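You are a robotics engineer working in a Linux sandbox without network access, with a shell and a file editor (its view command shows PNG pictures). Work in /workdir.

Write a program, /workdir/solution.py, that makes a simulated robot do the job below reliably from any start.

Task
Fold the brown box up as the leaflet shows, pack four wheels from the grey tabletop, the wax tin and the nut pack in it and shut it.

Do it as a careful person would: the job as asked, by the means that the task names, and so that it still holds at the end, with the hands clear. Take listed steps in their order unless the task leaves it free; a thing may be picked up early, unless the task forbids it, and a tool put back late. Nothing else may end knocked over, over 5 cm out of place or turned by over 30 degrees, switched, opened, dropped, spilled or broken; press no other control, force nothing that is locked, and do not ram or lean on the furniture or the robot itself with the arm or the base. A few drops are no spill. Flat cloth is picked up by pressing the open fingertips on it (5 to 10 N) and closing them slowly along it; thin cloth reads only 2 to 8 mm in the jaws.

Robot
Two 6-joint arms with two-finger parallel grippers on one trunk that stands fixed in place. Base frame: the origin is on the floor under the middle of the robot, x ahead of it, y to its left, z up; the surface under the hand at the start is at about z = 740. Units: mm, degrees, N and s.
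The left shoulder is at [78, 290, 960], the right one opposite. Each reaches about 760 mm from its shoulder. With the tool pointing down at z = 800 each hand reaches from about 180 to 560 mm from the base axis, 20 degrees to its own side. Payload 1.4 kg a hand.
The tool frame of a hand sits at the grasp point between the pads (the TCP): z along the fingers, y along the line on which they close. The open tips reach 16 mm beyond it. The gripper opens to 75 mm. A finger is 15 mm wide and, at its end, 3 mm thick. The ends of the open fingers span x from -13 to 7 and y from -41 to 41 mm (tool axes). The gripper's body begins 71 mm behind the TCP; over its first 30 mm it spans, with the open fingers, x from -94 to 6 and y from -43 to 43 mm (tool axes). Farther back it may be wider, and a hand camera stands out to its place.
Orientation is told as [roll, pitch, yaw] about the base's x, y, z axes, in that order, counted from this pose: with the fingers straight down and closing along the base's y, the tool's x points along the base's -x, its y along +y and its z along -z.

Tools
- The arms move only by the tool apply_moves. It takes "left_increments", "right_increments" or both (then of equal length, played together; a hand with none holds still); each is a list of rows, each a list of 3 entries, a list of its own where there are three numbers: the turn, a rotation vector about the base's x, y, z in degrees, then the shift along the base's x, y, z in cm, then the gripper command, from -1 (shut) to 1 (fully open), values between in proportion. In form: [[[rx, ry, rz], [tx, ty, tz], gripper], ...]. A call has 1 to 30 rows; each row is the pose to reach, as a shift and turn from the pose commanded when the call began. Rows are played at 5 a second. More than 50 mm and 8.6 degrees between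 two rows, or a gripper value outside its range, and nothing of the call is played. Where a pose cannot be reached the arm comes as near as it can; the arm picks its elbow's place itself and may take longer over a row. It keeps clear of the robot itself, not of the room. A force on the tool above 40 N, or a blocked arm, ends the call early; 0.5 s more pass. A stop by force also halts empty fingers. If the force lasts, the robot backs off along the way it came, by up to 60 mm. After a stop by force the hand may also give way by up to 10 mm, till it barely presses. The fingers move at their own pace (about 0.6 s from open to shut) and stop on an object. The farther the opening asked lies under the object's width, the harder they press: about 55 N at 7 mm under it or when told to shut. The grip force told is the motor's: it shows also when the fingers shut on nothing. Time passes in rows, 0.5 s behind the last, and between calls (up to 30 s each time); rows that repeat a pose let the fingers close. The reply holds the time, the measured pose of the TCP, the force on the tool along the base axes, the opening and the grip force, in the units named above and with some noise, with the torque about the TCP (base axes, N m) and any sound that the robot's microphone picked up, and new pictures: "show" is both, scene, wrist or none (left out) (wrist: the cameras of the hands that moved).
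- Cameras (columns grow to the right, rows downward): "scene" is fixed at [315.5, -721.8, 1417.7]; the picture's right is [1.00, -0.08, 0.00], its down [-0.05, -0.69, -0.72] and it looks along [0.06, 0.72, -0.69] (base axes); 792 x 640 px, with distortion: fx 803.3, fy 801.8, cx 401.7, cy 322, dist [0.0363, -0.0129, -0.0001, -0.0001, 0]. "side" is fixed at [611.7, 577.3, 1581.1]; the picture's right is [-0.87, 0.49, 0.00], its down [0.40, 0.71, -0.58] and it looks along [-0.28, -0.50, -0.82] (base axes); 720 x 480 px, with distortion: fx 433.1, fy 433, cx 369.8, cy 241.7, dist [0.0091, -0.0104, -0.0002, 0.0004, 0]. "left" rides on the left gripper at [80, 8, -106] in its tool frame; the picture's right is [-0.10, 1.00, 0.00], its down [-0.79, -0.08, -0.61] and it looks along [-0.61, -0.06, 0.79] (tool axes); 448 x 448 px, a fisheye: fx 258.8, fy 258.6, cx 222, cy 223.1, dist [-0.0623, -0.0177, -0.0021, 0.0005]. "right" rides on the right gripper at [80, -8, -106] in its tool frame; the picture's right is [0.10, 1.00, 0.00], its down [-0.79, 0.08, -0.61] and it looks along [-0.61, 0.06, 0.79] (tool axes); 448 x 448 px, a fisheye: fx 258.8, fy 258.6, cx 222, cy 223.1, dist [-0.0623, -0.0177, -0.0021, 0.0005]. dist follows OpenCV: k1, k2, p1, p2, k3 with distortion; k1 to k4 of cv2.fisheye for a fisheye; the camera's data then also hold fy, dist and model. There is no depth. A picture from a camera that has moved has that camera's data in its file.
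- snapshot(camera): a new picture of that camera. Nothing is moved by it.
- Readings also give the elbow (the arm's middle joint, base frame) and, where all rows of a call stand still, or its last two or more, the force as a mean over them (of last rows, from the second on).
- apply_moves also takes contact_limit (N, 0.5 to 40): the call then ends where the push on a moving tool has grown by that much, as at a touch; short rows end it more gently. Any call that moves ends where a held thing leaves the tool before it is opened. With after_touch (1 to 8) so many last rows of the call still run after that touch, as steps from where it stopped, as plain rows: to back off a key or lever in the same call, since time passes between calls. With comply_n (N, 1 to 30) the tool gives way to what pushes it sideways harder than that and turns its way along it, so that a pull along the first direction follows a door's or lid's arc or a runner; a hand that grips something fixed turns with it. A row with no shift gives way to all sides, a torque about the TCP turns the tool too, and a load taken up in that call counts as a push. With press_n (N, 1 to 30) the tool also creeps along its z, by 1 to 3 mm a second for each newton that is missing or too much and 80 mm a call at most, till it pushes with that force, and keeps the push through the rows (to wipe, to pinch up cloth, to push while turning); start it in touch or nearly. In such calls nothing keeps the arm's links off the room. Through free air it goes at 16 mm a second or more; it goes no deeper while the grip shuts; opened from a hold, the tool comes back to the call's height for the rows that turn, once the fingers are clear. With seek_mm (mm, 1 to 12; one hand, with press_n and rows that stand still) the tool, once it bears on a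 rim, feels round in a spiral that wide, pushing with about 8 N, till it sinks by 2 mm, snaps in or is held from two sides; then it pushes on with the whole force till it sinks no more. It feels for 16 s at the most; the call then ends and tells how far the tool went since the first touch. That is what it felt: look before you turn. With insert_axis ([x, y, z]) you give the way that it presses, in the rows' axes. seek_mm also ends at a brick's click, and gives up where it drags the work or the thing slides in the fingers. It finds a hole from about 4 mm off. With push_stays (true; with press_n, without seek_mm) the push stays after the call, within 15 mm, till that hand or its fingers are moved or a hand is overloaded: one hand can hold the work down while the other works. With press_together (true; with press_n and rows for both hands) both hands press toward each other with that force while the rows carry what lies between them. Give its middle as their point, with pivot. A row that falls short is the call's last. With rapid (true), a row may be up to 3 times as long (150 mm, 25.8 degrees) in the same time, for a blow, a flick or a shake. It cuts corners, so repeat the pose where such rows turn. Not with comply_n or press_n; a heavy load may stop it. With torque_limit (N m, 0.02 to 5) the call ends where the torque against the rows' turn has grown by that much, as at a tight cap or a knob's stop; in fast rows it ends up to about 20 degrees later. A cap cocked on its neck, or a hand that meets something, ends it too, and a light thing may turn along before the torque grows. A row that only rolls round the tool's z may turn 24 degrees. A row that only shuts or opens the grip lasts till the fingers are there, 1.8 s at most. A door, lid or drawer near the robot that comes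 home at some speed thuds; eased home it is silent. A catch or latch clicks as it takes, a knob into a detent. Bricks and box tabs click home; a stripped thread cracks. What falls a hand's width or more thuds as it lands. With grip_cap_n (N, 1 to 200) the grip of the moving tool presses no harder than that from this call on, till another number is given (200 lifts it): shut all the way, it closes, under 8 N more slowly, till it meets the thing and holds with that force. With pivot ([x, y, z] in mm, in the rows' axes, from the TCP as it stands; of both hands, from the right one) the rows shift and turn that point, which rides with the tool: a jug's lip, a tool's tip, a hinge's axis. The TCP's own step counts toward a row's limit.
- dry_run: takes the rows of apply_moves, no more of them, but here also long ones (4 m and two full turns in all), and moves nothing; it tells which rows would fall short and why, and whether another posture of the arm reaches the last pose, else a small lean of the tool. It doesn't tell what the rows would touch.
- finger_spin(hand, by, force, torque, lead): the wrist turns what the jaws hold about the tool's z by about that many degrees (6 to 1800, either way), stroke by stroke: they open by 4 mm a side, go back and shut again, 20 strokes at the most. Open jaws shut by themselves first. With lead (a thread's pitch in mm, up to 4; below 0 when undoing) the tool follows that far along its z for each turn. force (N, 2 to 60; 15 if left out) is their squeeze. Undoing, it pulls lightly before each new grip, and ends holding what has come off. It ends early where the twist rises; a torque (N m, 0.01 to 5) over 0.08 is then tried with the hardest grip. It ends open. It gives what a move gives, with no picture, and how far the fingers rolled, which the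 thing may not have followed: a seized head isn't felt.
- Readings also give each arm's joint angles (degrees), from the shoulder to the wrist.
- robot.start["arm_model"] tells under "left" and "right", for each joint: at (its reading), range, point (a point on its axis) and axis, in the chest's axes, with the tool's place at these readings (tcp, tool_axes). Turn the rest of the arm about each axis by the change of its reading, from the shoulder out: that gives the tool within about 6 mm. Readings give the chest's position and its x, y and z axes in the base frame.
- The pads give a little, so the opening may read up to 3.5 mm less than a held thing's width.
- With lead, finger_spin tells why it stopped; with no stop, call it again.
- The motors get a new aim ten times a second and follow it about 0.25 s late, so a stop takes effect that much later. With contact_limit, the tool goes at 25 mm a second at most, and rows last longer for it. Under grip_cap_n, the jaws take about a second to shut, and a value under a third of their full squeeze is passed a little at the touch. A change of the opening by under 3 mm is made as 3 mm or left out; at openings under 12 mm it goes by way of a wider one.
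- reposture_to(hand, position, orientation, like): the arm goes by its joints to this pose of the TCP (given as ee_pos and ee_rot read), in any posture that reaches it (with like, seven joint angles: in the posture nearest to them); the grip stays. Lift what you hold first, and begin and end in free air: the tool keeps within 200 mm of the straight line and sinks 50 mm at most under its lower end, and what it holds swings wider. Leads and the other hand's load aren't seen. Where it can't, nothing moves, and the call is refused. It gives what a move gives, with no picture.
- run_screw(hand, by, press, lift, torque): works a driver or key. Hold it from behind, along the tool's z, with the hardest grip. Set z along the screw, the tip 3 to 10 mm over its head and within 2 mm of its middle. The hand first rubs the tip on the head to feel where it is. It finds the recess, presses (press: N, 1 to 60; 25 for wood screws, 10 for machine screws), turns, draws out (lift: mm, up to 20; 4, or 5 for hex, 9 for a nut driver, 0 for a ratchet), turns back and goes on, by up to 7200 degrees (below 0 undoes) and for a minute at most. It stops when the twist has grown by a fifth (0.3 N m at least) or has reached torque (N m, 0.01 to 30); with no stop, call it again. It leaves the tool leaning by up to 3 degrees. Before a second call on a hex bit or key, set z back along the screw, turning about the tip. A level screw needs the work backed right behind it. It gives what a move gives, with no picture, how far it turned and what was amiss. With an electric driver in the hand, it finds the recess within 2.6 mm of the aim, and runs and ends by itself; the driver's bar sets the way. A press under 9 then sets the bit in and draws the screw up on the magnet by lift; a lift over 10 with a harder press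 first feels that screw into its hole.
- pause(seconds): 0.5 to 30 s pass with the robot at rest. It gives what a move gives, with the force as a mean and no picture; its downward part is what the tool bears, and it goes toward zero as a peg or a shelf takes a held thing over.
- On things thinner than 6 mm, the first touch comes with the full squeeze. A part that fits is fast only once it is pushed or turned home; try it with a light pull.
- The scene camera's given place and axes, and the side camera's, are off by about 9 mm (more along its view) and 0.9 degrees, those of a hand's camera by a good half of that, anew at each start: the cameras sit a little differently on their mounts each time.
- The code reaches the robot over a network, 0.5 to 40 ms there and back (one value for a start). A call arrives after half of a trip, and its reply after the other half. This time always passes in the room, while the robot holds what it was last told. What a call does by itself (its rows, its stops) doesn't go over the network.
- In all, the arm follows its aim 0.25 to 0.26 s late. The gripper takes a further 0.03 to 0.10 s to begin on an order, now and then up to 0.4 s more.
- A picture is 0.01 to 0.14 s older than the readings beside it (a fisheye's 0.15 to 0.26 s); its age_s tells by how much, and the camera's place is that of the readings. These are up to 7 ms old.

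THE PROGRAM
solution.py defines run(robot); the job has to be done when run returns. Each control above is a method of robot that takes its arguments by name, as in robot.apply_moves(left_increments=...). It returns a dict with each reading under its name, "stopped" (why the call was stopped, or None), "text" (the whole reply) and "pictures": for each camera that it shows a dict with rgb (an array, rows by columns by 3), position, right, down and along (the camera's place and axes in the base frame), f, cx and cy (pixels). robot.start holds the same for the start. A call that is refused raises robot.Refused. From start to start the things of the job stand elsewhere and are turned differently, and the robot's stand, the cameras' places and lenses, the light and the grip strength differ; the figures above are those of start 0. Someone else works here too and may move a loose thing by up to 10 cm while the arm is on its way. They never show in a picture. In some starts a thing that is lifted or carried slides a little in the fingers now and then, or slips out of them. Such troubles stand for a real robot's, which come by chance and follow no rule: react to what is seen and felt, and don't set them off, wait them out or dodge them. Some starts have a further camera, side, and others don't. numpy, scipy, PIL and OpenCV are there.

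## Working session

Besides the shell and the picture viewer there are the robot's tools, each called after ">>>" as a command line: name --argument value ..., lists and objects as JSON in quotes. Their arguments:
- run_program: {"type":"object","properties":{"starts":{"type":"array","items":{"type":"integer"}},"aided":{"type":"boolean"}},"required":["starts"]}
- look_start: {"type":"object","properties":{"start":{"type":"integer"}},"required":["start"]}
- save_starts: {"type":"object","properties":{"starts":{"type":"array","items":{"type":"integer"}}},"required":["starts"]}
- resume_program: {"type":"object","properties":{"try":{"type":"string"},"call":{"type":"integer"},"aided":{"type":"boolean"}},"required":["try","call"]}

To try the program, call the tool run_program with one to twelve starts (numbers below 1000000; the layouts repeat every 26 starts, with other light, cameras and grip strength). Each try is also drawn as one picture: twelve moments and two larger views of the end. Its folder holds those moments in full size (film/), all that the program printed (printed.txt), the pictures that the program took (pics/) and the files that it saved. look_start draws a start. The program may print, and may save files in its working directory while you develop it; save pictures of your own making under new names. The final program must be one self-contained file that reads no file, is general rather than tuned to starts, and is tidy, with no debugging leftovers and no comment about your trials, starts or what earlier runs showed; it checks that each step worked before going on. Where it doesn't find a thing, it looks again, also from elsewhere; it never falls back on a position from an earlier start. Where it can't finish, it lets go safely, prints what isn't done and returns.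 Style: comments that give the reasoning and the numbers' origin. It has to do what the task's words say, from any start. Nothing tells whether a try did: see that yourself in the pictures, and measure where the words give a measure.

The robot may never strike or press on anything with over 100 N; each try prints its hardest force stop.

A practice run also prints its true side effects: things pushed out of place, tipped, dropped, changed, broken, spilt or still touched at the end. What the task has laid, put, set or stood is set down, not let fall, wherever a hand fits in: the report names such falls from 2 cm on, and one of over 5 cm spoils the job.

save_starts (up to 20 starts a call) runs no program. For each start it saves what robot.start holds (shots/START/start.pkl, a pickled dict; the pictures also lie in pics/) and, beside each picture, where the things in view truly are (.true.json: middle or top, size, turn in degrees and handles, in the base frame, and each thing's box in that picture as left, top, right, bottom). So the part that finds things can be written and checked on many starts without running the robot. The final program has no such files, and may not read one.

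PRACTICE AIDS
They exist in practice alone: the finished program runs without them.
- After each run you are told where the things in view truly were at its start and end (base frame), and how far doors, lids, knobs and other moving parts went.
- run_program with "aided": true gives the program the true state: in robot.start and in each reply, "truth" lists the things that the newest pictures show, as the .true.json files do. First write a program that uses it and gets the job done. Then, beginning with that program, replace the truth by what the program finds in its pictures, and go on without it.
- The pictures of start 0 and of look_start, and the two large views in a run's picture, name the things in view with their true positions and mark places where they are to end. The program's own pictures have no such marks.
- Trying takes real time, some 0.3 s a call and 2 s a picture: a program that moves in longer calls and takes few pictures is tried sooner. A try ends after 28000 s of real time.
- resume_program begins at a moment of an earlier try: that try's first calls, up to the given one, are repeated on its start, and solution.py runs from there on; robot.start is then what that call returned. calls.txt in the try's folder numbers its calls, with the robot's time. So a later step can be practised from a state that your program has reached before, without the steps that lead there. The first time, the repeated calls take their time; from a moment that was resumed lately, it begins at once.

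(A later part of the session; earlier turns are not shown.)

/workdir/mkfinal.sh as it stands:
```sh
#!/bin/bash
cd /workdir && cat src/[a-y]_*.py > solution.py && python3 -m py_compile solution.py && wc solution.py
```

```bash
cd /workdir; mkdir -p dev/src_078; cp src/*.py dev/src_078/; grep -B6 -A3 "held thing left" runs/077_start3010/trace.txt | cut -c1-170 | head -30; cat src/e_pack.py
```

```text
  pick nut pack 476,-306 0,40,20,75
  0 pick:1264 r 162,-238,70 d 1,1,0 F -2,-0,0 w75 box=399,-23,741,-17,0
  0 pick:1273 r 158,-242,35 d -1,-1,-0 F -1,0,2 w75 
  0 pick:1274 r 158,-242,-0 d 0,-1,-1 F 1,1,1 w75 
  0 pick:1277 r 158,-242,-0 d -2,-2,-4 F 0,0,1 w35 
  0 pick:1281 r 158,-242,70 d -1,-2,-1 F -3,-1,-1 w35 
  0 park:1319 r 152,-355,92 d 0,0,0 F -1,-0,2 w31  stopped in row 12 (right hand): the held thing left the tool; the commanded pose is now the measured one
trying again, since a move was stopped: stopped in row 12 (right hand): the held thing left the tool; the commanded pose is now the measured one
  0 let_go:1301 r 158,-242,70 d -1,-0,-1 F -0,-1,2 w0 
  0 set_down:1289 r 158,-242,35 d -1,0,-0 F -1,-1,2 w0 
  0 set_down:1290 r 158,-242,-2 d -2,0,-0 F -0,0,2 w0 


# ---------------------------------------------------------------- moving the wheels, the tin and the pack

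HOVER = 70 * Z          # a thing lifted so far clears the walls by 20 mm
GRIP_LEAN = 20          # a finger has one straight and one 45 degree edge; leant so, it is narrow both ways
PARKING_LEANS = (GRIP_LEAN, 32, 42, -8, -20, -30)       # more for a thing far off, less for one by the robot's base
# Places beside the room that the box sweeps while it is folded, and within easy reach.
PARKING = {"left": [(x, y) for x in range(290, 451, 20) for y in range(240, 401, 20) if x + y / 4 <= 510],
           "right": [(x, y) for x in range(335, 436, 20) for y in range(-490, -409, 20)]}
# In the box (inside: x -73.5 to 77, y +-110): the wings need 6 mm along the sides, the flap 4 mm along the front
# wall, and a finger 15 mm beside each thing. Things come to stand 2 mm beyond these aims, away from the hand's camera.
# Name, x, y and the hand's yaw.
PACKING = [("wheel", 36, -58, 0), ("wheel", -31, -58, 0), ("wheel", 36, 58, 0), ("wheel", -31, 58, 0),
           ("wax tin", -25, -2, 90), ("nut pack", 38, -2, 90)]


def gripping(place, yaw, lean, opening):
    """The fingers' ends 9 mm above the underside of a thing that stands there."""
    rot = leaning(yaw, lean)
    return Aim(place, rot, opening, TIP - 9 * rot[2])


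def in_the_way(thing):
    """Whether it lies in the room that the box and the hands sweep at the places where it is folded."""
    x, y, _ = thing.place
    return y < 225 if KINDS[thing.name].hand == "left" else y > np.interp(x, [400, 480], [-380, -420])


class Packer(Worker):
    """Finds the loose things, moves them aside, and later into the box."""

    def __init__(self, robot):
        super().__init__(robot)
        self.tried_grips = []       # a grip that failed is not chosen again while there is another
        self.carried = {}           # for a hand that carries a thing, the grip with which it took it
        self.laid = []              # the places in the box where a thing was set down; one that fell there is laid anew

    def is_inside(self, thing):
        return (np.abs(self.in_box(thing.place)[:2]) < [HALF_X, HALF_Y]).all()

    def sight(self, views, base=TABLE):
        return [thing for view in views for name in KINDS for thing in find_things(view, name, base)]

    def search(self, hand, enough):
        """Look over that hand's side of the table, from one place after another, till enough is seen."""
        s, things = SIGN[hand], []
        for x, y in ((400, 250 * s - 50), (300, 300 * s - 50), (520, 200 * s - 50), (380, -30), (400, 420 * s)):
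            things += self.sight([self.look_at(hand, A([x, y, TABLE]), 220)])
            if not enough(merged(things)):
                things += self.sight(self.hands.look(self.fixed_cameras))
            if enough(merged(things)):
                return merged(things)
        raise Unfinished(f"not all things for the {hand} hand were found")

    def obstacles(self, things, but):
        """Points on the box and on all things but that one."""
        rims = [thing.rim() for thing in things if np.linalg.norm(thing.place - but.place) > 25]
        return np.vstack([rim_points(self.belief.frames()), *rims])

    def plan_grip(self, thing, things, leans, lengthwise=False):
        """The tightness, yaw, lean and opening of the roomiest grip on a thing. Where the arm reaches no grip that is
        square to the pack, it may be moved aside with one 20 degrees askew: the closing jaws turn it."""
        hand, (length, width, _) = KINDS[thing.name].hand, KINDS[thing.name].size
        natural, obstacles = heading(hand, thing.place), self.obstacles(things, thing)
        twists = (90, 270) if lengthwise else [side + skew for side in range(0, 360, 90) for skew in (0, -20, 20)]
        yaws = np.arange(0, 360, 10) if length == width else thing.yaw + A(twists)
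        opening = length + 12 if self.is_inside(thing) else 75      # there is little room in the box

        def cost(yaw, lean):
            grip = gripping(thing.place, yaw, lean, opening)
            tight = max(self.tightness(hand, grip, obstacles, 10), self.tightness(hand, grip.but(HOVER)))
            failed = sum(np.linalg.norm(old.place - grip.place) < 15 and np.linalg.norm(turn_vector(old.rot @ grip.rot.T)) < 16
                         for old in self.tried_grips)
            askew = (length - width) * abs(sin(2 * (yaw - thing.yaw)))
            return tight + 8 * failed + askew + (1 - cos(yaw - natural)) + abs(lean - GRIP_LEAN) / 10

        return min((cost(yaw, lean), yaw, lean, opening) for yaw in yaws for lean in leans)

    def pick(self, thing, things, leans, lengthwise=False):
        """Hover over a thing, look again and take it. Returns the hand's lean, and its yaw less the thing's."""
        hand, size = KINDS[thing.name].hand, KINDS[thing.name].size
        for _ in range(3):
            _, yaw, lean, opening = self.plan_grip(thing, things, leans, lengthwise)
            grip = gripping(thing.place, yaw, lean, opening)
            self.tried_grips.append(grip)       # even getting above it may fail
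            seen = self.sight([self.look_from(hand, grip.but(HOVER), height=100)], thing.place[2])
            near = [other for other in seen if other.name == thing.name and np.linalg.norm(other.place - thing.place) < 40]
            if not near:
                raise Unfinished(f"the {thing.name} is no longer where it was seen")
            expected, thing, things = thing, merged(near)[0], merged(seen + things)
            swing = 0 if size[0] == size[1] else (thing.yaw - expected.yaw + 90) % 180 - 90
            if np.linalg.norm(thing.place - expected.place) < 15 and abs(swing) < 15 and thing.doubt < 5:
                break       # it was seen well, and the grip that was planned still suits it
        grip = self.tried_grips[-1] = gripping(thing.place, yaw + swing, lean, opening)
        self.go(hand, grip.but(35 * Z), speed=100)
        self.go(hand, grip, speed=30, rest=1)
        if self.miss(hand)[2] < -5:
            raise Unfinished(f"a finger landed on something beside the {thing.name}")
        self.go(hand, grip.but(opening=0), grip_cap_n=25, rest=5)       # many times the weight, yet easy on tin and pack
        if not size[1] - 7 < self.opening(hand) < size[0] + 3:          # the pads give by up to 3.5 mm, and so may the thing
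            raise Unfinished(f"the {thing.name} is not between the jaws")
        self.carried[hand] = grip.but(opening=0)
        self.go(hand, grip.but(HOVER, opening=0), speed=100)
        if self.opening(hand) < size[1] - 7:
            raise Unfinished(f"the {thing.name} slipped out of the jaws")
        self.tried_grips.pop()
        return lean, yaw + swing - thing.yaw

    def set_down(self, hand, aim):
        """Lower what the hand holds till it stands, and leave it."""
        self.go(hand, aim.but(HOVER), aim.but(35 * Z), speed=100)
        self.go(hand, aim.but(-2 * Z), speed=30, rest=1)        # 2 mm is how well the hand's height is known
        free = aim.but(place=self.hands.place(hand, aim.point), opening=self.opening(hand) + 10)
        self.go(hand, free, rest=2)
        del self.carried[hand]
        self.go(hand, free.but(HOVER), speed=100)

    def let_go(self):
        """What a hand still carries goes back where it came from."""
        for hand, grip in list(self.carried.items()):
            try:
                if self.opening(hand) > 15:
                    self.travel(hand, grip.but(HOVER), height=100)
                    self.set_down(hand, grip)
            except Unfinished as trouble:
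                print(f"while the {hand} hand put its load back, {trouble}")
        self.carried = {}
        super().let_go()

    def park(self, thing, things):
        """Move a thing to the nearest free place at the side. The pack is left lengthwise between the jaws of an unturned hand."""
        hand, (length, width, _) = KINDS[thing.name].hand, KINDS[thing.name].size
        others = A([other.place for other in things if other is not thing] + [np.zeros(3)])
        places = np.insert(A(PARKING[hand], float), 2, TABLE, axis=1)
        crowding = np.maximum(90 - cdist(places, others).min(1), 0)     # at 90 mm, open jaws fit between two wheels
        place = places[np.argmin(np.linalg.norm(places - thing.place, axis=1) + 20 * crowding)]
        lean, twist = self.pick(thing, things, PARKING_LEANS)
        best = heading(hand, place) + (0 if length == width or abs(sin(twist)) > 0.7 else 90)
        aims = [gripping(place, best + more, lean, 75) for more in sorted(range(-120, 121, 15), key=abs)]
        aim = min(aims, key=lambda aim: self.tightness(hand, aim, self.obstacles(things, thing), 10)).but(opening=0)
        self.travel(hand, aim.but(HOVER), height=100)
        self.set_down(hand, aim)

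    def clear_table(self):
        """Put the things aside that lie where the box is folded, or so far off that the hand must lean to reach them."""
        for hand in SIGN:
            counts = {name: kind.count for name, kind in KINDS.items() if kind.hand == hand}
            for _ in range(12):
                things = self.search(hand, lambda seen: sum(thing.name in counts for thing in seen) == sum(counts.values()))
                awkward = [thing for thing in things if thing.name in counts
                           and (in_the_way(thing) or self.plan_grip(thing, [], [GRIP_LEAN], True)[0] > 10)]
                if not awkward:
                    break
                try:
                    self.park(min(awkward, key=lambda thing: self.plan_grip(thing, things, PARKING_LEANS)[0]), things)
                except Unfinished as trouble:
                    self.recover(trouble)
            else:
                raise Unfinished("the table could not be cleared for folding")
            self.go_home(hand)

    def contents(self):
        """What lies in the box. Only the hands' cameras look steeply enough over its walls."""
        views = [view for view in self.observe(SIGN) if view.name in SIGN]
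        return merged([thing for thing in self.sight(views, TABLE + CARD) if self.is_inside(thing) and thing.doubt < 8])

    def fills(self, thing, place):
        """Whether it lies at that place, and at least 3 mm clear of where the lid's flap and wings come down."""
        rim = self.in_box(thing.rim())
        return (thing.name == place[0] and np.linalg.norm(self.in_box(thing.place)[:2] - place[1:3]) < 14
                and rim[:, 0].min() > -67 and np.abs(rim[:, 1]).max() < 101)

    def put_in(self, thing, things, place):
        """Carry a thing to above its place, find the box anew from there, and set it down."""
        hand, (name, x, y, yaw) = KINDS[thing.name].hand, place
        self.pick(thing, things, [GRIP_LEAN], True)
        aim = gripping(self.at((x, y, CARD), DOWN, 0).place, self.belief.x[YAW] + yaw, GRIP_LEAN, 0)
        view = self.look_from(hand, aim.but(HOVER), height=100)
        self.belief.box_may_have_moved(2, 0.5)
        self.belief.track([view])
        # The thing may have slid in the fingers. The camera sees it at such a slant that 3 mm of height look like
        # 7 mm aside, so only what goes beyond that is made up for.
        expected, point = self.hands.place(hand, aim.point), aim.point
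        for held in find_things(view, name, expected[2]):
            slide = held.place - expected
            if held.doubt < 4 and 7 < np.linalg.norm(slide) < 25:
                point = aim.point + (slide - 7 * unit(slide)) @ aim.rot
        self.set_down(hand, aim.but(place=self.at((x, y, CARD), DOWN, 0).place, point=point))
        self.laid.append(place)

    def pack_next(self, inside, free):
        """First put right what lies astray in the box, else fetch the thing for the first free place."""
        for thing in inside:
            places = [place for place in free if place[0] == thing.name]
            if places and not any(self.fills(thing, place) for place in self.laid):
                self.put_in(thing, inside, min(places, key=lambda place: np.linalg.norm(self.in_box(thing.place)[:2] - place[1:3])))
                return
        name = free[0][0]

        def loose(things):
            return [thing for thing in things if thing.name == name and not self.is_inside(thing)]

        def tightness(thing):
            return self.plan_grip(thing, things, [GRIP_LEAN], True)[0]

        things = self.search(KINDS[name].hand, loose)
        thing = min(loose(things), key=tightness)
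        if tightness(thing) > 40:       # it can't be taken there with the grip that the box asks for
            self.park(thing, things)
        else:
            self.put_in(thing, things, free[0])

    def pack(self):
        """One thing after another, till a look into the box shows all six in their places."""
        for _ in range(24):
            inside = self.contents()
            self.laid = [place for place in self.laid if any(self.fills(thing, place) for thing in inside)]
            free = [place for place in PACKING if place not in self.laid]
            if not free:
                return
            try:
                self.pack_next(inside, free)
                for hand in SIGN:
                    self.go_home(hand)
            except Unfinished as trouble:
                self.recover(trouble)
        raise Unfinished("still to be packed: " + ", ".join(place[0] for place in free))
```

```bash
cd /workdir; sed -n '175,296p;440,545p' src/f_fold.py
```

```text
        astride = self.side_pinch(side, None, 36, **where)
        self.go(side, astride.but(max(0, TABLE + 6 - astride.lowest) * Z), speed=40)
        self.pinch(side, side + " side")

    def hold_right_side(self):
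        """Pinch the right side, and slide the box to the work place by it."""
        self.take_side("right")
        if not self.is_near(WORK_PLACE):
            self.roll("right", "right side", 85, 0 * Z)
            self.carry_box("right", WORK_PLACE)
            self.observe(["left"])

    def return_to_work_place(self):
        if not self.is_near(WORK_PLACE, (40, 40, 12)):
            self.hold_right_side()
            self.withdraw("right", opening=30)
            self.observe(SIGN)

    def set_side(self, side):
        """At 140 degrees the wall's ears touch the floor panel. Held there for 8 s, it keeps 82."""
        self.roll(side, side + " side", 140, rest=40)
        self.roll(side, side + " side", 85, 0 * Z)
        self.withdraw(side, opening=30)
        self.belief.assume_crease(side + " side", 82, 3)

    def lift_back_ear(self):
        """No finger gets under flat card. But a finger's corner, pushed on the cut edge of the small back ear, lifts it
        by friction: 5.5 N is enough for that and too little to jump the edge. Lifted to 48 degrees, the ear keeps 20."""
        rot = turn(14.6 * Z) @ turn(12 * X) @ turn(-5 * Y) @ DOWN        # one corner of one finger leads
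        edge, out = A([124.2, -154, 0]), A([0.447, -0.894, 0])          # the middle and the normal of the ear's bevel

        def on_ear(gap, push, angle=0, rise=0):
            aim = self.at(edge + gap * out, DOWN, 40, TIP_EDGE - 20 * Y, push, "right back ear", angle)
            return aim.but(rise * Z, rot=self.way(rot))

        self.travel("right", on_ear(10, 0 * Z, rise=40), on_ear(6, 0 * Z, rise=8))
        self.go("right", on_ear(3, -Z), speed=25)
        self.go("right", on_ear(-3, -5.5 * out - Z), speed=10)
        lifting = [on_ear(-3, -5.5 * out + Z * min(2, angle / 12), angle, 1.5 + min(4, angle / 6)) for angle in steps(0, 48, 8)]
        self.go("right", *lifting, speed=50, rest=8)
        self.go("right", self.hands.aim("right").but(self.way([6, -25, -5]), push=0 * Z))
        self.belief.assume_crease("right back ear", 20, 8)

    def raise_right_side(self):
        """The lower finger goes under the raised ear. Shutting the jaws on it swings the side up; rolled on to
        90 degrees, the side keeps half of that, which is enough to take it by its middle."""
        def under_ear(y, z, opening=55):
            return self.at((104, y, z), turn(45 * X) @ DOWN, opening, TIP_EDGE - opening / 2 * Y)

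        self.travel("right", under_ear(-178, 30), under_ear(-170, 6), height=40)
        self.go("right", under_ear(-146, 5), speed=30)
        self.go("right", under_ear(-142, 7, 40), self.side_pinch("right", 45, 0, 111, 22, 0), speed=30, yielding=True)
        self.pinch("right", "right back ear")
        self.belief.assume_crease("right side", 45, 6)
        self.withdraw("left")
        self.roll("right", "right side", 90, rest=8)
        self.roll("right", "right side", 50, 0 * Z)
        self.draw_back("right", opening=30)
        self.belief.assume_crease("right side", 45, 6)
        self.belief.assume_crease("right back ear", 5, 8)

    def fold_right_side(self):
        if self.angle("right side") < 25:       # too flat to be taken between the jaws
            self.attempt(self.drag_blank, lambda: self.is_near(self.lifting_place(), (18, 35, 1)))
            self.press("left", 0, 20)
            if self.angle("right back ear") < 15:
                self.lift_back_ear()
            self.raise_right_side()
            self.observe(["right"], ("right side",))
        self.hold_right_side()
        self.set_side("right")

    def raise_left_side(self):
        """The right hand tips the blank's front up, by 34 mm where the left hand's lower finger is to get under the
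        left side. Lowered again, the side comes to lie on that finger."""
        def under_side(y, z):
            return self.at((-45, y, z), DOWN, 75, TIP_EDGE + 37.5 * Y).but(rot=self.side_pinch("left", 45, 0).rot)

        self.hold_right_side()
        lower = self.tip_box("right", 10, 150)
        self.travel("left", under_side(215, 60), under_side(190, 7))
        self.go("left", under_side(140, 6))
        self.go("right", *lower)
        self.go("left", self.side_pinch("left", 45, 0, -35), speed=30, yielding=True)
        self.pinch("left", "left side")
        self.withdraw("right", opening=30)
        self.belief.assume_crease("left side", 45, 6)

    def fold_left_side(self):
        if self.angle("left side") < 25:
            self.raise_left_side()
        else:
            self.take_side("left")
        self.set_side("left")

    # ----- the ears

    def fold_ear(self, side, end):
        """The inner finger sweeps the ear round, then the jaws fold it nearly flat against its wall, so that it keeps
        a right angle and the front or back wall can come up outside it. The other hand holds the box down."""
        s, name = SIGN[side], f"{side} {end} ear"
        ahead = 1 if end == "back" else -1
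        if end == "front":
            self.return_to_work_place()
        elif not self.is_near(BACK_EARS_PLACE, (25, 25, 8)):
            self.hold_front(False, 25)
            self.carry_box("left", BACK_EARS_PLACE)
            self.leave_front()
            self.observe(SIGN)
        rot = self.side_pinch(side, None, 0, tilt=10 if end == "back" else 5).rot

        def against(angle, opening, gap=0, force=0):
            # A finger touches the ear's upper edge 15 mm behind its end, with its straight or its sloping side.
            # Nearer the crease than 40 mm, it would fold the softened wall instead.
            point = (TIP_EDGE[0] if end == "back" else -28, -s * (opening / 2 + 2), TIP[2] - 15)
            reach = np.interp(angle, [90, 140], [40, 44 if end == "back" else 50])
            aim = self.at((ahead * (78.5 + reach), s * 159, -2 - gap), DOWN, opening, point, panel=name, angle=angle)
            return aim.but(rot=rot, push=self.way(-ahead * force * sin(angle) * X))

        def closing(angle, force=0):
            # The jaws span the ear and its wall, and only at the end does the outer finger come to bear on the wall.
            return against(angle, min(70, 6 + 42 * sin(angle) + (162 - angle)), 0, force)
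        along, across = A([-cos(tilt), sin(tilt), 0]), A([-sin(tilt), -cos(tilt), 0])
        folds = {"back wall": wall, "lid flap": flap}
        aim = self.at((303, -10, CARD / 2), np.c_[across, np.cross(along, across), along], opening, panel="lid flap", folds=folds)
        return aim.but(push=self.way(turn(-wall * Y) @ A(push, float)))

    def raise_lid(self):
        """Tipping the box lifts the lid's end to where it can be pinched. A pull along the lid keeps its own crease
        straight, so that only the back wall's folds. Under the lid's weight the wall then rests at 35 degrees."""
        tip = 21
        self.take_box_to(LID_PLACE)
        lower = self.tip_box("left", -tip, -HALF_X)
        edge = self.at((-HALF_X, 0, 0), DOWN, 0).place
        first = self.flap_pinch(75, -3, 12).turned(self.way(Y) * -tip, edge)
        self.travel("right", first.but(-60 * first.rot[:, 2]), first, height=200)
        self.pinch("right", "lid flap")
        holding = [self.flap_pinch(0, wall, 12).turned(self.way(Y) * (wall - tip), edge) for wall in (tip / 3, 2 * tip / 3, tip)]
        self.both({"left": lower[1:], "right": holding})
        self.bear_down()
        raising = [self.flap_pinch(0, wall, 18 - wall / 3, push=(4, 0, 1.8)) for wall in steps(tip, 91)]
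        self.go("right", *raising, speed=100, rest=25, yielding=True)
        self.go("right", *[self.flap_pinch(0, wall, 0) for wall in steps(91, 42)], speed=100, yielding=True)
        for name, angle, spread in (("back wall", 35, 5), ("lid", 0, 3), ("lid flap", 0, 5)):
            self.belief.assume_crease(name, angle, spread)
        self.withdraw("right", 50, 40)
        self.leave_front()

    def fold_wing(self, side):
        """The fingers come along the crease from the lid's free end, so that a roll of the wrist folds the wing; to
        suit the wrist they lift the lid to 55 degrees. The wing has to keep a right angle to pass inside its side."""
        s, name, tilt = SIGN[side], side + " lid wing", 10
        along, across = A([-cos(tilt), -s * sin(tilt), 0]), A([sin(tilt), -s * cos(tilt), 0])

        def astride(angle, opening, folds):
            return self.at((247, s * 132, CARD / 2), np.c_[across, np.cross(along, across), along], opening, TIP_EDGE,
                           panel=name, angle=angle, folds=folds)

        def rolling(first, last):
            return [astride(angle, 0, {"back wall": 55}) for angle in steps(first, last)]

        self.take_box_to(WING_PLACES[side])
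        self.bear_down()
        start = max(30 if side == "right" else 8, self.angle(name))       # as flat as the wrist's range allows
        first = astride(start, 70, {}).but(rot=astride(start, 70, {"back wall": 53, "lid": 0}).rot)
        self.travel("right", first.but(-95 * first.rot[:, 2]), first, height=280)
        self.pinch("right", name, relax=False)
        self.go("right", *rolling(start, 160), rest=40, yielding=True)
        self.check_hold("right", name)
        self.go("right", *rolling(160, 90), yielding=True)
        self.belief.assume_crease(name, 90, 4)
        self.withdraw("right", 70, 30)
        self.leave_front()

    def fold_flap(self):
        """The flap is left at about 70 degrees: its spring against the front wall is what will hold the lid shut."""
        self.take_box_to(FLAP_PLACE)
        self.bear_down()
        wall, start = self.angle("back wall"), max(5, self.angle("lid flap"))
        first = self.flap_pinch(50, wall, start, 40)
        self.travel("right", first.but(-60 * first.rot[:, 2]), first, height=280)
        self.pinch("right", "lid flap", relax=False)
        folding = [self.flap_pinch(0, max(wall - angle / 3, 32), angle, 40) for angle in steps(start, 125)]
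        self.go("right", *folding, rest=20, yielding=True)
        self.check_hold("right", "lid flap")
        self.go("right", self.flap_pinch(0, wall, 70, 40), yielding=True)
        self.belief.assume_crease("lid flap", 71, 5)
        self.withdraw("right", 60, 30)
        self.leave_front()

    def assume_lid(self, *angles):
        for name, angle in zip(LID_CREASES, angles):
            self.belief.assume_crease(name, angle, 4)

    def shut_lid(self, overhang):
        """The right fingers push the lid over, 75 mm from its crease. The left fingers hold the box by the front wall's
        top edge; when the flap meets them they stand up, overhang the wall's inside by so much, and guide the flap
        in like a shoehorn."""
        def shoehorn(lean):
            point = TIP_EDGE - (DOUBLE_WALL + overhang) * X
            return self.at((WALL_OUTSIDE, -45, WALL_TOP), tool_axes(180, (-lean, 0)), 30, point, -20 * Z)

        def on_lid(wall, lid, force, gap=0):
            aim = self.at((PANELS["lid"].pivot[0] + 75, 55, -gap), DOWN, 0, TIP - 3 * X, force * Z, "lid", lid, {"back wall": wall})
            lean = np.interp(wall + lid, [33, 90, 180], [78, 52, 25])       # from under the open lid to on top of the shut one
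            return aim.but(rot=self.way(turn(12 * Z) @ tool_axes(90, (lean, 0))))

        self.touch("left", shoehorn(35))
        wall, lid = self.angle("back wall"), self.angle("lid")
        first = on_lid(wall, lid, 0, 15)
        self.travel("right", first.but(-90 * first.rot[:, 2]), first, height=110)
        self.go("right", *[on_lid(wall + share * (90 - wall), lid, 2.7 * share) for share in steps(0, 1, 0.17)])
        # At 63 degrees the flap's edge is just above the front wall, at 80 well down behind it.
        closing = [on_lid(90, angle, min(4.5, 2.5 + angle / 15)) for angle in (15, 30, 40, 48, 56, 63) if angle > lid]
        self.follow("right", closing, most=9, hold=None)
        self.go("left", *map(shoehorn, (26, 17, 8)), rest=2)
        self.follow("right", [on_lid(90, 74, 5)], most=9, hold=None)
        self.go("right", on_lid(90, 80, 7))
        self.go("left", shoehorn(21), shoehorn(35))
        self.go("left", shoehorn(35).but(self.way([-25, 0, 12]), push=0 * Z))
        self.withdraw("left", 40)
        self.go("right", on_lid(90, 90, 14), rest=25)
        self.assume_lid(88, 92, 88)
        self.withdraw("right", 60)
        self.assume_lid(52, 45, 72)     # till a look shows it shut, the hands keep clear of a lid that has sprung open
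```

```bash
cd /workdir; ./mkfinal.sh; wc solution.py; python3 -m py_compile solution.py && echo ok; grep -n -i -E "Dev\.|trace|truth|open\(|pickle|STOP\b|start [0-9]|run 0" solution.py | head -20; diff -rq src dev/src_078
```

```text
  2008  13861 109004 solution.py
  2008  13861 109004 solution.py
ok
392:YAW = AT["box"].stop - 1
809:        """At the start and after a stop the robot's command is where the arm stands."""
911:        """Rows count from the robot's command, which after a stop is known only roughly. A move by the joints,
1089:        """Come down on the aim's place and only then push: a blow at speed would stop the arm."""
1749:        """Held a little beyond upright, the right side's edge is a stop for the front wall."""
1808:        It takes both hands' push, each well under the 40 N stop, to seat them so deep that the wall can be a handle."""
```

>>> run_program --starts '[4004,4006,4008,4010,4012,4014,4016,4018,4020,4022,4024,4026]' --aided false

```text
start 4004: the program ran to its end; ended at 1363 s after 606 calls; force stops 0; side effects: none; picture: runs/078_start4004/film.png
truly, at the start (base frame, mm): brown box middle [312.0, -48.0, 741.0], turned -90.0 degrees; wheel middle [309.0, 181.0, 754.0], turned -95.0 degrees; brown box inside top [314.0, -48.0, 743.0], turned -90.0 degrees; wheel middle [390.0, 189.0, 754.0], turned -74.0 degrees; wheel middle [267.0, 294.0, 754.0], turned -56.0 degrees; wheel middle [378.0, 306.0, 754.0], turned -37.0 degrees; wax tin middle [333.0, -263.0, 753.0], turned 174.0 degrees; nut pack middle [447.0, -338.0, 751.0], turned -146.0 degrees; brown box right side middle [312.0, -184.0, 741.0], turned to 0.0 degrees (shut 90.0, open 0.0); brown box back wall middle [419.0, -48.0, 741.0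], turned to -0.0 degrees (shut 90.0, open 0.0); brown box right back ear middle [418.0, -184.0, 741.0], turned to 0.0 degrees (shut 90.0, open 0.0); brown box front wall middle [206.0, -47.0, 741.0], turned to -0.0 degrees (shut 90.0, open 0.0); brown box right front ear middle [205.0, -183.0, 741.0], turned to -0.0 degrees (shut 90.0, open 0.0); brown box wall top middle [178.0, -47.0, 741.0], turned to -0.0 degrees (shut 90.0, open 0.0); brown box left side middle [313.0, 88.0, 741.0], turned to 0.0 degrees (shut 90.0, open 0.0); brown box inner wall middle [151.0, -47.0, 741.0], turned to -0.0 degrees (shut 90.0, open 0.0)
truly, at the end (base frame, mm): brown box middle [427.0, -25.0, 741.0], turned 155.0 degrees; brown box inside top [426.0, -27.0, 743.0], turned 155.0 degrees; brown box right side middle [326.0, 23.0, 766.0], turned to 89.8 degrees (shut 90.0, open 0.0); brown box right lid wing middle [329.0, 17.0, 770.0], turned to 91.2 degrees (shut 90.0, open 0.0); brown box wall top middle [461.0, 46.0, 791.0], turned to 83.1 degrees (shut 90.0, open 0.0); brown box front wall middle [462.0, 49.0, 766.0], turned to 89.5 degrees (shut 90.0, open 0.0); brown box inner wall middle [459.0, 43.0, 767.0], turned to 96.0 degrees (shut 90.0, open 0.0); brown box lid flap middle [457.0, 39.0, 767.0], turned to 86.4 degrees (shut 90.0, open 0.0); brown box lid middle [424.0, -31.0, 789.0], turned to 93.4 degrees (shut 90.0, open 0.0); brown box back wall middle [392.0, -100.0, 766.0], turned to 87.8 degrees (shut 90.0, open 0.0); leaflet middle [641.0, 344.0, 873.0], turned -75.0 degrees; brown box left lid wing middle [522.0, -74.0, 770.0], turned to 89.5 degrees (shut 90.0, open 0.0); brown box left side middle [528.0, -73.0, 766.0], turned to 89.7 degrees (shut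 90.0, open 0.0)
truly, parts that move: brown box right side turns from 90 (shut) to 0 (open) degrees: 0 at the start, 0 to 140.5 on the way, 89.8 at the end; brown box back wall turns from 90 (shut) to 0 (open) degrees: -0 at the start, -1.6 to 89.4 on the way, 87.8 at the end; brown box right back ear turns from 90 (shut) to 0 (open) degrees: 0 at the start, -11.5 to 164.4 on the way, 95.4 at the end; brown box front wall turns from 90 (shut) to 0 (open) degrees: -0 at the start, -0 to 91.5 on the way, 89.5 at the end; brown box right front ear turns from 90 (shut) to 0 (open) degrees: -0 at the start, -9.4 to 155.5 on the way, 89.6 at the end; brown box wall top turns from 90 (shut) to 0 (open) degrees: -0 at the start, -0 to 92.5 on the way, 83.1 at the end; brown box left side turns from 90 (shut) to 0 (open) degrees: 0 at the start, 0 to 138.3 on the way, 89.7 at the end; brown box inner wall turns from 90 (shut) to 0 (open) degrees: -0 at the start, -0 to 112.1 on the way, 96 at the end
Done: the box is folded, packed and shut.

start 4006: the program ran to its end; ended at 1361 s after 601 calls; force stops 0; side effects: none; picture: runs/078_start4006/film.png
truly, at the start (base frame, mm): brown box middle [391.0, -73.0, 741.0], turned -100.0 degrees; wheel middle [236.0, 221.0, 754.0], turned -43.0 degrees; brown box inside top [393.0, -74.0, 743.0], turned -100.0 degrees; wheel middle [469.0, 265.0, 754.0], turned -3.0 degrees; wheel middle [338.0, 185.0, 754.0], turned -84.0 degrees; wheel middle [209.0, 109.0, 754.0], turned -122.0 degrees; wax tin middle [295.0, -365.0, 753.0], turned -146.0 degrees; nut pack middle [498.0, -422.0, 751.0], turned -37.0 degrees; brown box left front ear middle [310.0, 80.0, 741.0], turned to -0.0 degrees (shut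 90.0, open 0.0); brown box front wall middle [287.0, -55.0, 741.0], turned to -0.0 degrees (shut 90.0, open 0.0); brown box right front ear middle [261.0, -188.0, 741.0], turned to -0.0 degrees (shut 90.0, open 0.0); brown box wall top middle [259.0, -50.0, 741.0], turned to -0.0 degrees (shut 90.0, open 0.0); brown box right side middle [367.0, -207.0, 741.0], turned to 0.0 degrees (shut 90.0, open 0.0); brown box inner wall middle [232.0, -45.0, 741.0], turned to -0.0 degrees (shut 90.0, open 0.0); brown box left side middle [415.0, 61.0, 741.0], turned to 0.0 degrees (shut 90.0, open 0.0); brown box back wall middle [496.0, -92.0, 741.0], turned to -0.0 degrees (shut 90.0, open 0.0)
truly, at the end (base frame, mm): brown box middle [415.0, -38.0, 741.0], turned 153.0 degrees; brown box inside top [415.0, -39.0, 743.0], turned 153.0 degrees; brown box right front ear middle [378.0, 70.0, 766.0], turned to 89.6 degrees (shut 90.0, open 0.0); brown box right side middle [316.0, 13.0, 766.0], turned to 89.7 degrees (shut 90.0, open 0.0); brown box right lid wing middle [319.0, 7.0, 768.0], turned to 90.7 degrees (shut 90.0, open 0.0); brown box wall top middle [451.0, 32.0, 791.0], turned to 85.0 degrees (shut 90.0, open 0.0); brown box front wall middle [453.0, 35.0, 766.0], turned to 89.4 degrees (shut 90.0, open 0.0); brown box inner wall middle [450.0, 29.0, 767.0], turned to 94.1 degrees (shut 90.0, open 0.0); brown box lid flap middle [448.0, 25.0, 764.0], turned to 85.0 degrees (shut 90.0, open 0.0); brown box lid middle [412.0, -44.0, 787.0], turned to 94.7 degrees (shut 90.0, open 0.0); brown box back wall middle [378.0, -111.0, 766.0], turned to 87.7 degrees (shut 90.0, open 0.0); leaflet middle [666.0, 311.0, 873.0], turned -76.0 degrees; brown box left lid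 wing middle [508.0, -91.0, 768.0], turned to 90.1 degrees (shut 90.0, open 0.0); brown box left side middle [515.0, -89.0, 766.0], turned to 89.7 degrees (shut 90.0, open 0.0)
truly, parts that move: brown box left front ear turns from 90 (shut) to 0 (open) degrees: -0 at the start, -6.4 to 157 on the way, 89.6 at the end; brown box front wall turns from 90 (shut) to 0 (open) degrees: -0 at the start, -0 to 91.3 on the way, 89.4 at the end; brown box right front ear turns from 90 (shut) to 0 (open) degrees: -0 at the start, -12.1 to 156.2 on the way, 89.6 at the end; brown box wall top turns from 90 (shut) to 0 (open) degrees: -0 at the start, -0 to 93.6 on the way, 85 at the end; brown box right side turns from 90 (shut) to 0 (open) degrees: 0 at the start, 0 to 141.8 on the way, 89.7 at the end; brown box inner wall turns from 90 (shut) to 0 (open) degrees: -0 at the start, -0 to 112.2 on the way, 94.1 at the end; brown box left side turns from 90 (shut) to 0 (open) degrees: 0 at the start, 0 to 138.8 on the way, 89.7 at the end; brown box back wall turns from 90 (shut) to 0 (open) degrees: -0 at the start, -1.7 to 87.7 on the way, 87.7 at the end
Done: the box is folded, packed and shut.

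start 4008: the program ran to its end; ended at 1367 s after 609 calls; force stops 0; side effects: none; picture: runs/078_start4008/film.png
truly, at the start (base frame, mm): brown box middle [436.0, -60.0, 741.0], turned -76.0 degrees; wheel middle [264.0, 158.0, 754.0], turned -111.0 degrees; brown box inside top [437.0, -60.0, 743.0], turned -76.0 degrees; wheel middle [383.0, 159.0, 754.0], turned -51.0 degrees; wheel middle [486.0, 315.0, 754.0], turned -31.0 degrees; wheel middle [308.0, 252.0, 754.0], turned -68.0 degrees; wax tin middle [424.0, -329.0, 753.0], turned 126.0 degrees; nut pack middle [291.0, -322.0, 751.0], turned -81.0 degrees; brown box wall top middle [305.0, -92.0, 741.0], turned to 0.0 degrees (shut 90.0, open 0.0); brown box front wall middle [332.0, -85.0, 741.0], turned to -0.0 degrees (shut 90.0, open 0.0); brown box inner wall middle [279.0, -98.0, 741.0], turned to 0.0 degrees (shut 90.0, open 0.0); brown box left front ear middle [299.0, 47.0, 741.0], turned to 0.0 degrees (shut 90.0, open 0.0); brown box left side middle [403.0, 72.0, 741.0], turned to 0.0 degrees (shut 90.0, open 0.0); brown box right front ear middle [364.0, -218.0, 741.0], turned to 0.0 degrees (shut 90.0, open 0.0); brown box right side middle [468.0, -192.0, 741.0], turned to 0.0 degrees (shut 90.0, open 0.0); brown box left back ear middle [506.0, 97.0, 741.0], turned to 0.0 degrees (shut 90.0, open 0.0)
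truly, at the end (base frame, mm): brown box middle [427.0, -20.0, 741.0], turned 156.0 degrees; brown box inside top [427.0, -22.0, 743.0], turned 156.0 degrees; brown box right side middle [326.0, 26.0, 766.0], turned to 89.7 degrees (shut 90.0, open 0.0); brown box right lid wing middle [328.0, 20.0, 769.0], turned to 91.4 degrees (shut 90.0, open 0.0); brown box wall top middle [460.0, 52.0, 791.0], turned to 82.9 degrees (shut 90.0, open 0.0); brown box front wall middle [461.0, 55.0, 766.0], turned to 89.5 degrees (shut 90.0, open 0.0); brown box inner wall middle [458.0, 48.0, 767.0], turned to 96.2 degrees (shut 90.0, open 0.0); brown box lid flap middle [456.0, 44.0, 766.0], turned to 85.6 degrees (shut 90.0, open 0.0); brown box lid middle [425.0, -26.0, 788.0], turned to 94.1 degrees (shut 90.0, open 0.0); brown box back wall middle [394.0, -95.0, 766.0], turned to 87.6 degrees (shut 90.0, open 0.0); brown box left side middle [529.0, -66.0, 766.0], turned to 89.7 degrees (shut 90.0, open 0.0); leaflet middle [677.0, 365.0, 873.0], turned -79.0 degrees
truly, parts that move: brown box wall top turns from 90 (shut) to 0 (open) degrees: 0 at the start, 0 to 91.6 on the way, 82.9 at the end; brown box front wall turns from 90 (shut) to 0 (open) degrees: -0 at the start, -0 to 91.5 on the way, 89.5 at the end; brown box inner wall turns from 90 (shut) to 0 (open) degrees: 0 at the start, 0 to 112.3 on the way, 96.2 at the end; brown box left front ear turns from 90 (shut) to 0 (open) degrees: 0 at the start, -6.1 to 157.6 on the way, 89.6 at the end; brown box left side turns from 90 (shut) to 0 (open) degrees: 0 at the start, 0 to 138.6 on the way, 89.7 at the end; brown box right front ear turns from 90 (shut) to 0 (open) degrees: 0 at the start, -11.5 to 159.4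 on the way, 89.6 at the end; brown box right side turns from 90 (shut) to 0 (open) degrees: 0 at the start, 0 to 141.5 on the way, 89.7 at the end; brown box left back ear turns from 90 (shut) to 0 (open) degrees: 0 at the start, -6.2 to 162.8 on the way, 89.8 at the end
Done: the box is folded, packed and shut.

start 4010: the program ran to its end; ended at 1394 s after 617 calls; force stops 0; side effects: none; picture: runs/078_start4010/film.png
truly, at the start (base frame, mm): brown box middle [414.0, -73.0, 741.0], turned -78.0 degrees; wheel middle [281.0, 165.0, 754.0], turned -95.0 degrees; brown box inside top [416.0, -73.0, 743.0], turned -78.0 degrees; wheel middle [358.0, 221.0, 754.0], turned -88.0 degrees; wheel middle [486.0, 187.0, 754.0], turned -25.0 degrees; wheel middle [473.0, 327.0, 754.0], turned -76.0 degrees; wax tin middle [450.0, -332.0, 753.0], turned 125.0 degrees; nut pack middle [586.0, -312.0, 751.0], turned -24.0 degrees; brown box front wall middle [310.0, -95.0, 741.0], turned to -0.0 degrees (shut 90.0, open 0.0); brown box wall top middle [283.0, -101.0, 741.0], turned to -0.0 degrees (shut 90.0, open 0.0); brown box inner wall middle [256.0, -106.0, 741.0], turned to -0.0 degrees (shut 90.0, open 0.0); brown box right front ear middle [337.0, -228.0, 741.0], turned to -0.0 degrees (shut 90.0, open 0.0); brown box right side middle [442.0, -207.0, 741.0], turned to 0.0 degrees (shut 90.0, open 0.0); brown box left front ear middle [282.0, 38.0, 741.0], turned to -0.0 degrees (shut 90.0, open 0.0); brown box left side middle [387.0, 60.0, 741.0], turned to 0.0 degrees (shut 90.0, open 0.0); brown box back wall middle [519.0, -52.0, 741.0], turned to -0.0 degrees (shut 90.0, open 0.0)
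truly, at the end (base frame, mm): brown box middle [423.0, -32.0, 741.0], turned 154.0 degrees; brown box inside top [422.0, -34.0, 743.0], turned 154.0 degrees; brown box right side middle [323.0, 16.0, 766.0], turned to 89.8 degrees (shut 90.0, open 0.0); brown box right lid wing middle [325.0, 10.0, 769.0], turned to 90.7 degrees (shut 90.0, open 0.0); brown box wall top middle [457.0, 39.0, 791.0], turned to 83.2 degrees (shut 90.0, open 0.0); brown box front wall middle [459.0, 41.0, 766.0], turned to 89.4 degrees (shut 90.0, open 0.0); brown box inner wall middle [456.0, 35.0, 767.0], turned to 95.9 degrees (shut 90.0, open 0.0); brown box lid flap middle [454.0, 31.0, 765.0], turned to 85.6 degrees (shut 90.0, open 0.0); brown box lid middle [420.0, -38.0, 788.0], turned to 94.2 degrees (shut 90.0, open 0.0); brown box back wall middle [387.0, -107.0, 766.0], turned to 87.9 degrees (shut 90.0, open 0.0); brown box left back ear middle [466.0, -138.0, 766.0], turned to 92.4 degrees (shut 90.0, open 0.0); brown box left lid wing middle [518.0, -82.0, 769.0], turned to 90.0 degrees (shut 90.0, open 0.0); brown box left side middle [524.0, -81.0, 766.0], turned to 89.8 degrees (shut 90.0, open 0.0)
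truly, parts that move: brown box front wall turns from 90 (shut) to 0 (open) degrees: -0 at the start, -0 to 91.4 on the way, 89.4 at the end; brown box wall top turns from 90 (shut) to 0 (open) degrees: -0 at the start, -0 to 90.9 on the way, 83.2 at the end; brown box inner wall turns from 90 (shut) to 0 (open) degrees: -0 at the start, -0 to 110.7 on the way, 95.9 at the end; brown box right front ear turns from 90 (shut) to 0 (open) degrees: -0 at the start, -8.4 to 156.3 on the way, 89.6 at the end; brown box right side turns from 90 (shut) to 0 (open) degrees: 0 at the start, 0 to 140 on the way, 89.8 at the end; brown box left front ear turns from 90 (shut) to 0 (open) degrees: -0 at the start, -6.5 to 155.1 on the way, 89.6 at the end; brown box left side turns from 90 (shut) to 0 (open) degrees: 0 at the start, 0 to 138.9 on the way, 89.8 at the end; brown box back wall turns from 90 (shut) to 0 (open) degrees: -0 at the start, -1.6 to 88.2 on the way, 87.9 at the end
Done: the box is folded, packed and shut.

start 4012: the program ran to its end; ended at 1398 s after 622 calls; force stops 0; side effects: none; picture: runs/078_start4012/film.png
truly, at the start (base frame, mm): brown box middle [381.0, 33.0, 741.0], turned -114.0 degrees; wheel middle [518.0, 223.0, 754.0], turned -62.0 degrees; brown box inside top [383.0, 33.0, 743.0], turned -114.0 degrees; wheel middle [291.0, 335.0, 754.0], turned -34.0 degrees; wheel middle [410.0, 240.0, 754.0], turned -90.0 degrees; wheel middle [474.0, 331.0, 754.0], turned -21.0 degrees; wax tin middle [410.0, -370.0, 753.0], turned -66.0 degrees; nut pack middle [346.0, -250.0, 751.0], turned -172.0 degrees; brown box left front ear middle [339.0, 201.0, 741.0], turned to -0.0 degrees (shut 90.0, open 0.0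); brown box right side middle [325.0, -91.0, 741.0], turned to 0.0 degrees (shut 90.0, open 0.0); brown box left side middle [437.0, 157.0, 741.0], turned to 0.0 degrees (shut 90.0, open 0.0); brown box right front ear middle [227.0, -47.0, 741.0], turned to -0.0 degrees (shut 90.0, open 0.0); brown box right back ear middle [422.0, -134.0, 741.0], turned to 0.0 degrees (shut 90.0, open 0.0); brown box front wall middle [284.0, 77.0, 741.0], turned to -0.0 degrees (shut 90.0, open 0.0); brown box wall top middle [259.0, 88.0, 741.0], turned to -0.0 degrees (shut 90.0, open 0.0); brown box inner wall middle [234.0, 99.0, 741.0], turned to -0.0 degrees (shut 90.0, open 0.0)
truly, at the end (base frame, mm): brown box middle [437.0, -28.0, 741.0], turned 152.0 degrees; brown box inside top [436.0, -30.0, 743.0], turned 152.0 degrees; brown box right front ear middle [401.0, 80.0, 766.0], turned to 89.6 degrees (shut 90.0, open 0.0); brown box right side middle [338.0, 24.0, 766.0], turned to 89.7 degrees (shut 90.0, open 0.0); brown box right lid wing middle [340.0, 18.0, 768.0], turned to 88.9 degrees (shut 90.0, open 0.0); brown box wall top middle [474.0, 41.0, 791.0], turned to 89.1 degrees (shut 90.0, open 0.0); brown box front wall middle [475.0, 44.0, 766.0], turned to 89.4 degrees (shut 90.0, open 0.0); brown box inner wall middle [472.0, 38.0, 767.0], turned to 90.1 degrees (shut 90.0, open 0.0); brown box lid flap middle [470.0, 34.0, 764.0], turned to 84.8 degrees (shut 90.0, open 0.0); brown box lid middle [434.0, -34.0, 787.0], turned to 94.9 degrees (shut 90.0, open 0.0); brown box back wall middle [399.0, -101.0, 766.0], turned to 87.6 degrees (shut 90.0, open 0.0); brown box left side middle [536.0, -80.0, 766.0], turned to 89.7 degrees (shut 90.0, open 0.0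)
truly, parts that move: brown box left front ear turns from 90 (shut) to 0 (open) degrees: -0 at the start, -5.9 to 158.6 on the way, 89.6 at the end; brown box right side turns from 90 (shut) to 0 (open) degrees: 0 at the start, 0 to 140.9 on the way, 89.7 at the end; brown box left side turns from 90 (shut) to 0 (open) degrees: 0 at the start, 0 to 138.5 on the way, 89.7 at the end; brown box right front ear turns from 90 (shut) to 0 (open) degrees: -0 at the start, -10.2 to 156.6 on the way, 89.6 at the end; brown box right back ear turns from 90 (shut) to 0 (open) degrees: 0 at the start, -12.5 to 163.9 on the way, 89.6 at the end; brown box front wall turns from 90 (shut) to 0 (open) degrees: -0 at the start, -2.1 to 91.5 on the way, 89.4 at the end; brown box wall top turns from 90 (shut) to 0 (open) degrees: -0 at the start, -0.5 to 96.3 on the way, 89.1 at the end; brown box inner wall turns from 90 (shut) to 0 (open) degrees: -0 at the start, -0.3 to 111.8 on the way, 90.1 at the end
trying again, since the wax tin is not between the jaws
Done: the box is folded, packed and shut.

start 4014: the program ran to its end; ended at 1357 s after 609 calls; force stops 0; side effects: none; picture: runs/078_start4014/film.png
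truly, at the start (base frame, mm): brown box middle [379.0, -74.0, 741.0], turned -103.0 degrees; wheel middle [237.0, 154.0, 754.0], turned -100.0 degrees; brown box inside top [380.0, -74.0, 743.0], turned -103.0 degrees; wheel middle [377.0, 264.0, 754.0], turned -28.0 degrees; wheel middle [276.0, 275.0, 754.0], turned -59.0 degrees; wheel middle [415.0, 145.0, 754.0], turned -56.0 degrees; wax tin middle [539.0, -361.0, 753.0], turned -146.0 degrees; nut pack middle [277.0, -376.0, 751.0], turned 104.0 degrees; brown box left front ear middle [304.0, 83.0, 741.0], turned to -0.0 degrees (shut 90.0, open 0.0); brown box right side middle [348.0, -207.0, 741.0], turned to 0.0 degrees (shut 90.0, open 0.0); brown box left side middle [409.0, 59.0, 741.0], turned to 0.0 degrees (shut 90.0, open 0.0); brown box right back ear middle [451.0, -230.0, 741.0], turned to 0.0 degrees (shut 90.0, open 0.0); brown box right front ear middle [243.0, -182.0, 741.0], turned to -0.0 degrees (shut 90.0, open 0.0); brown box front wall middle [275.0, -50.0, 741.0], turned to -0.0 degrees (shut 90.0, open 0.0); brown box back wall middle [482.0, -98.0, 741.0], turned to -0.0 degrees (shut 90.0, open 0.0); brown box wall top middle [248.0, -44.0, 741.0], turned to -0.0 degrees (shut 90.0, open 0.0)
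truly, at the end (base frame, mm): brown box middle [426.0, -26.0, 741.0], turned 155.0 degrees; brown box inside top [425.0, -28.0, 743.0], turned 155.0 degrees; brown box right side middle [325.0, 21.0, 766.0], turned to 89.7 degrees (shut 90.0, open 0.0); brown box right lid wing middle [327.0, 15.0, 768.0], turned to 90.0 degrees (shut 90.0, open 0.0); brown box wall top middle [459.0, 45.0, 791.0], turned to 83.7 degrees (shut 90.0, open 0.0); brown box front wall middle [461.0, 48.0, 766.0], turned to 89.4 degrees (shut 90.0, open 0.0); brown box inner wall middle [458.0, 41.0, 767.0], turned to 95.4 degrees (shut 90.0, open 0.0); brown box lid flap middle [456.0, 37.0, 764.0], turned to 85.0 degrees (shut 90.0, open 0.0); brown box lid middle [423.0, -33.0, 787.0], turned to 94.7 degrees (shut 90.0, open 0.0); brown box back wall middle [391.0, -101.0, 766.0], turned to 87.6 degrees (shut 90.0, open 0.0); leaflet middle [667.0, 309.0, 873.0], turned -78.0 degrees; brown box left lid wing middle [521.0, -76.0, 768.0], turned to 90.3 degrees (shut 90.0, open 0.0); brown box left side middle [527.0, -74.0, 766.0], turned to 89.7 degrees (shut 90.0, open 0.0)
truly, parts that move: brown box left front ear turns from 90 (shut) to 0 (open) degrees: -0 at the start, -6.4 to 157.4 on the way, 89.6 at the end; brown box right side turns from 90 (shut) to 0 (open) degrees: 0 at the start, 0 to 141.3 on the way, 89.7 at the end; brown box left side turns from 90 (shut) to 0 (open) degrees: 0 at the start, 0 to 138.8 on the way, 89.7 at the end; brown box right back ear turns from 90 (shut) to 0 (open) degrees: 0 at the start, -13.3 to 162.2 on the way, 94 at the end; brown box right front ear turns from 90 (shut) to 0 (open) degrees: -0 at the start, -11.1 to 156.4 on the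 way, 89.6 at the end; brown box front wall turns from 90 (shut) to 0 (open) degrees: -0 at the start, -0 to 91.5 on the way, 89.4 at the end; brown box back wall turns from 90 (shut) to 0 (open) degrees: -0 at the start, -1.6 to 87.7 on the way, 87.6 at the end; brown box wall top turns from 90 (shut) to 0 (open) degrees: -0 at the start, -0 to 92.3 on the way, 83.7 at the end
Done: the box is folded, packed and shut.

start 4016: the program ran to its end; ended at 1409 s after 632 calls; force stops 0; side effects: none; picture: runs/078_start4016/film.png
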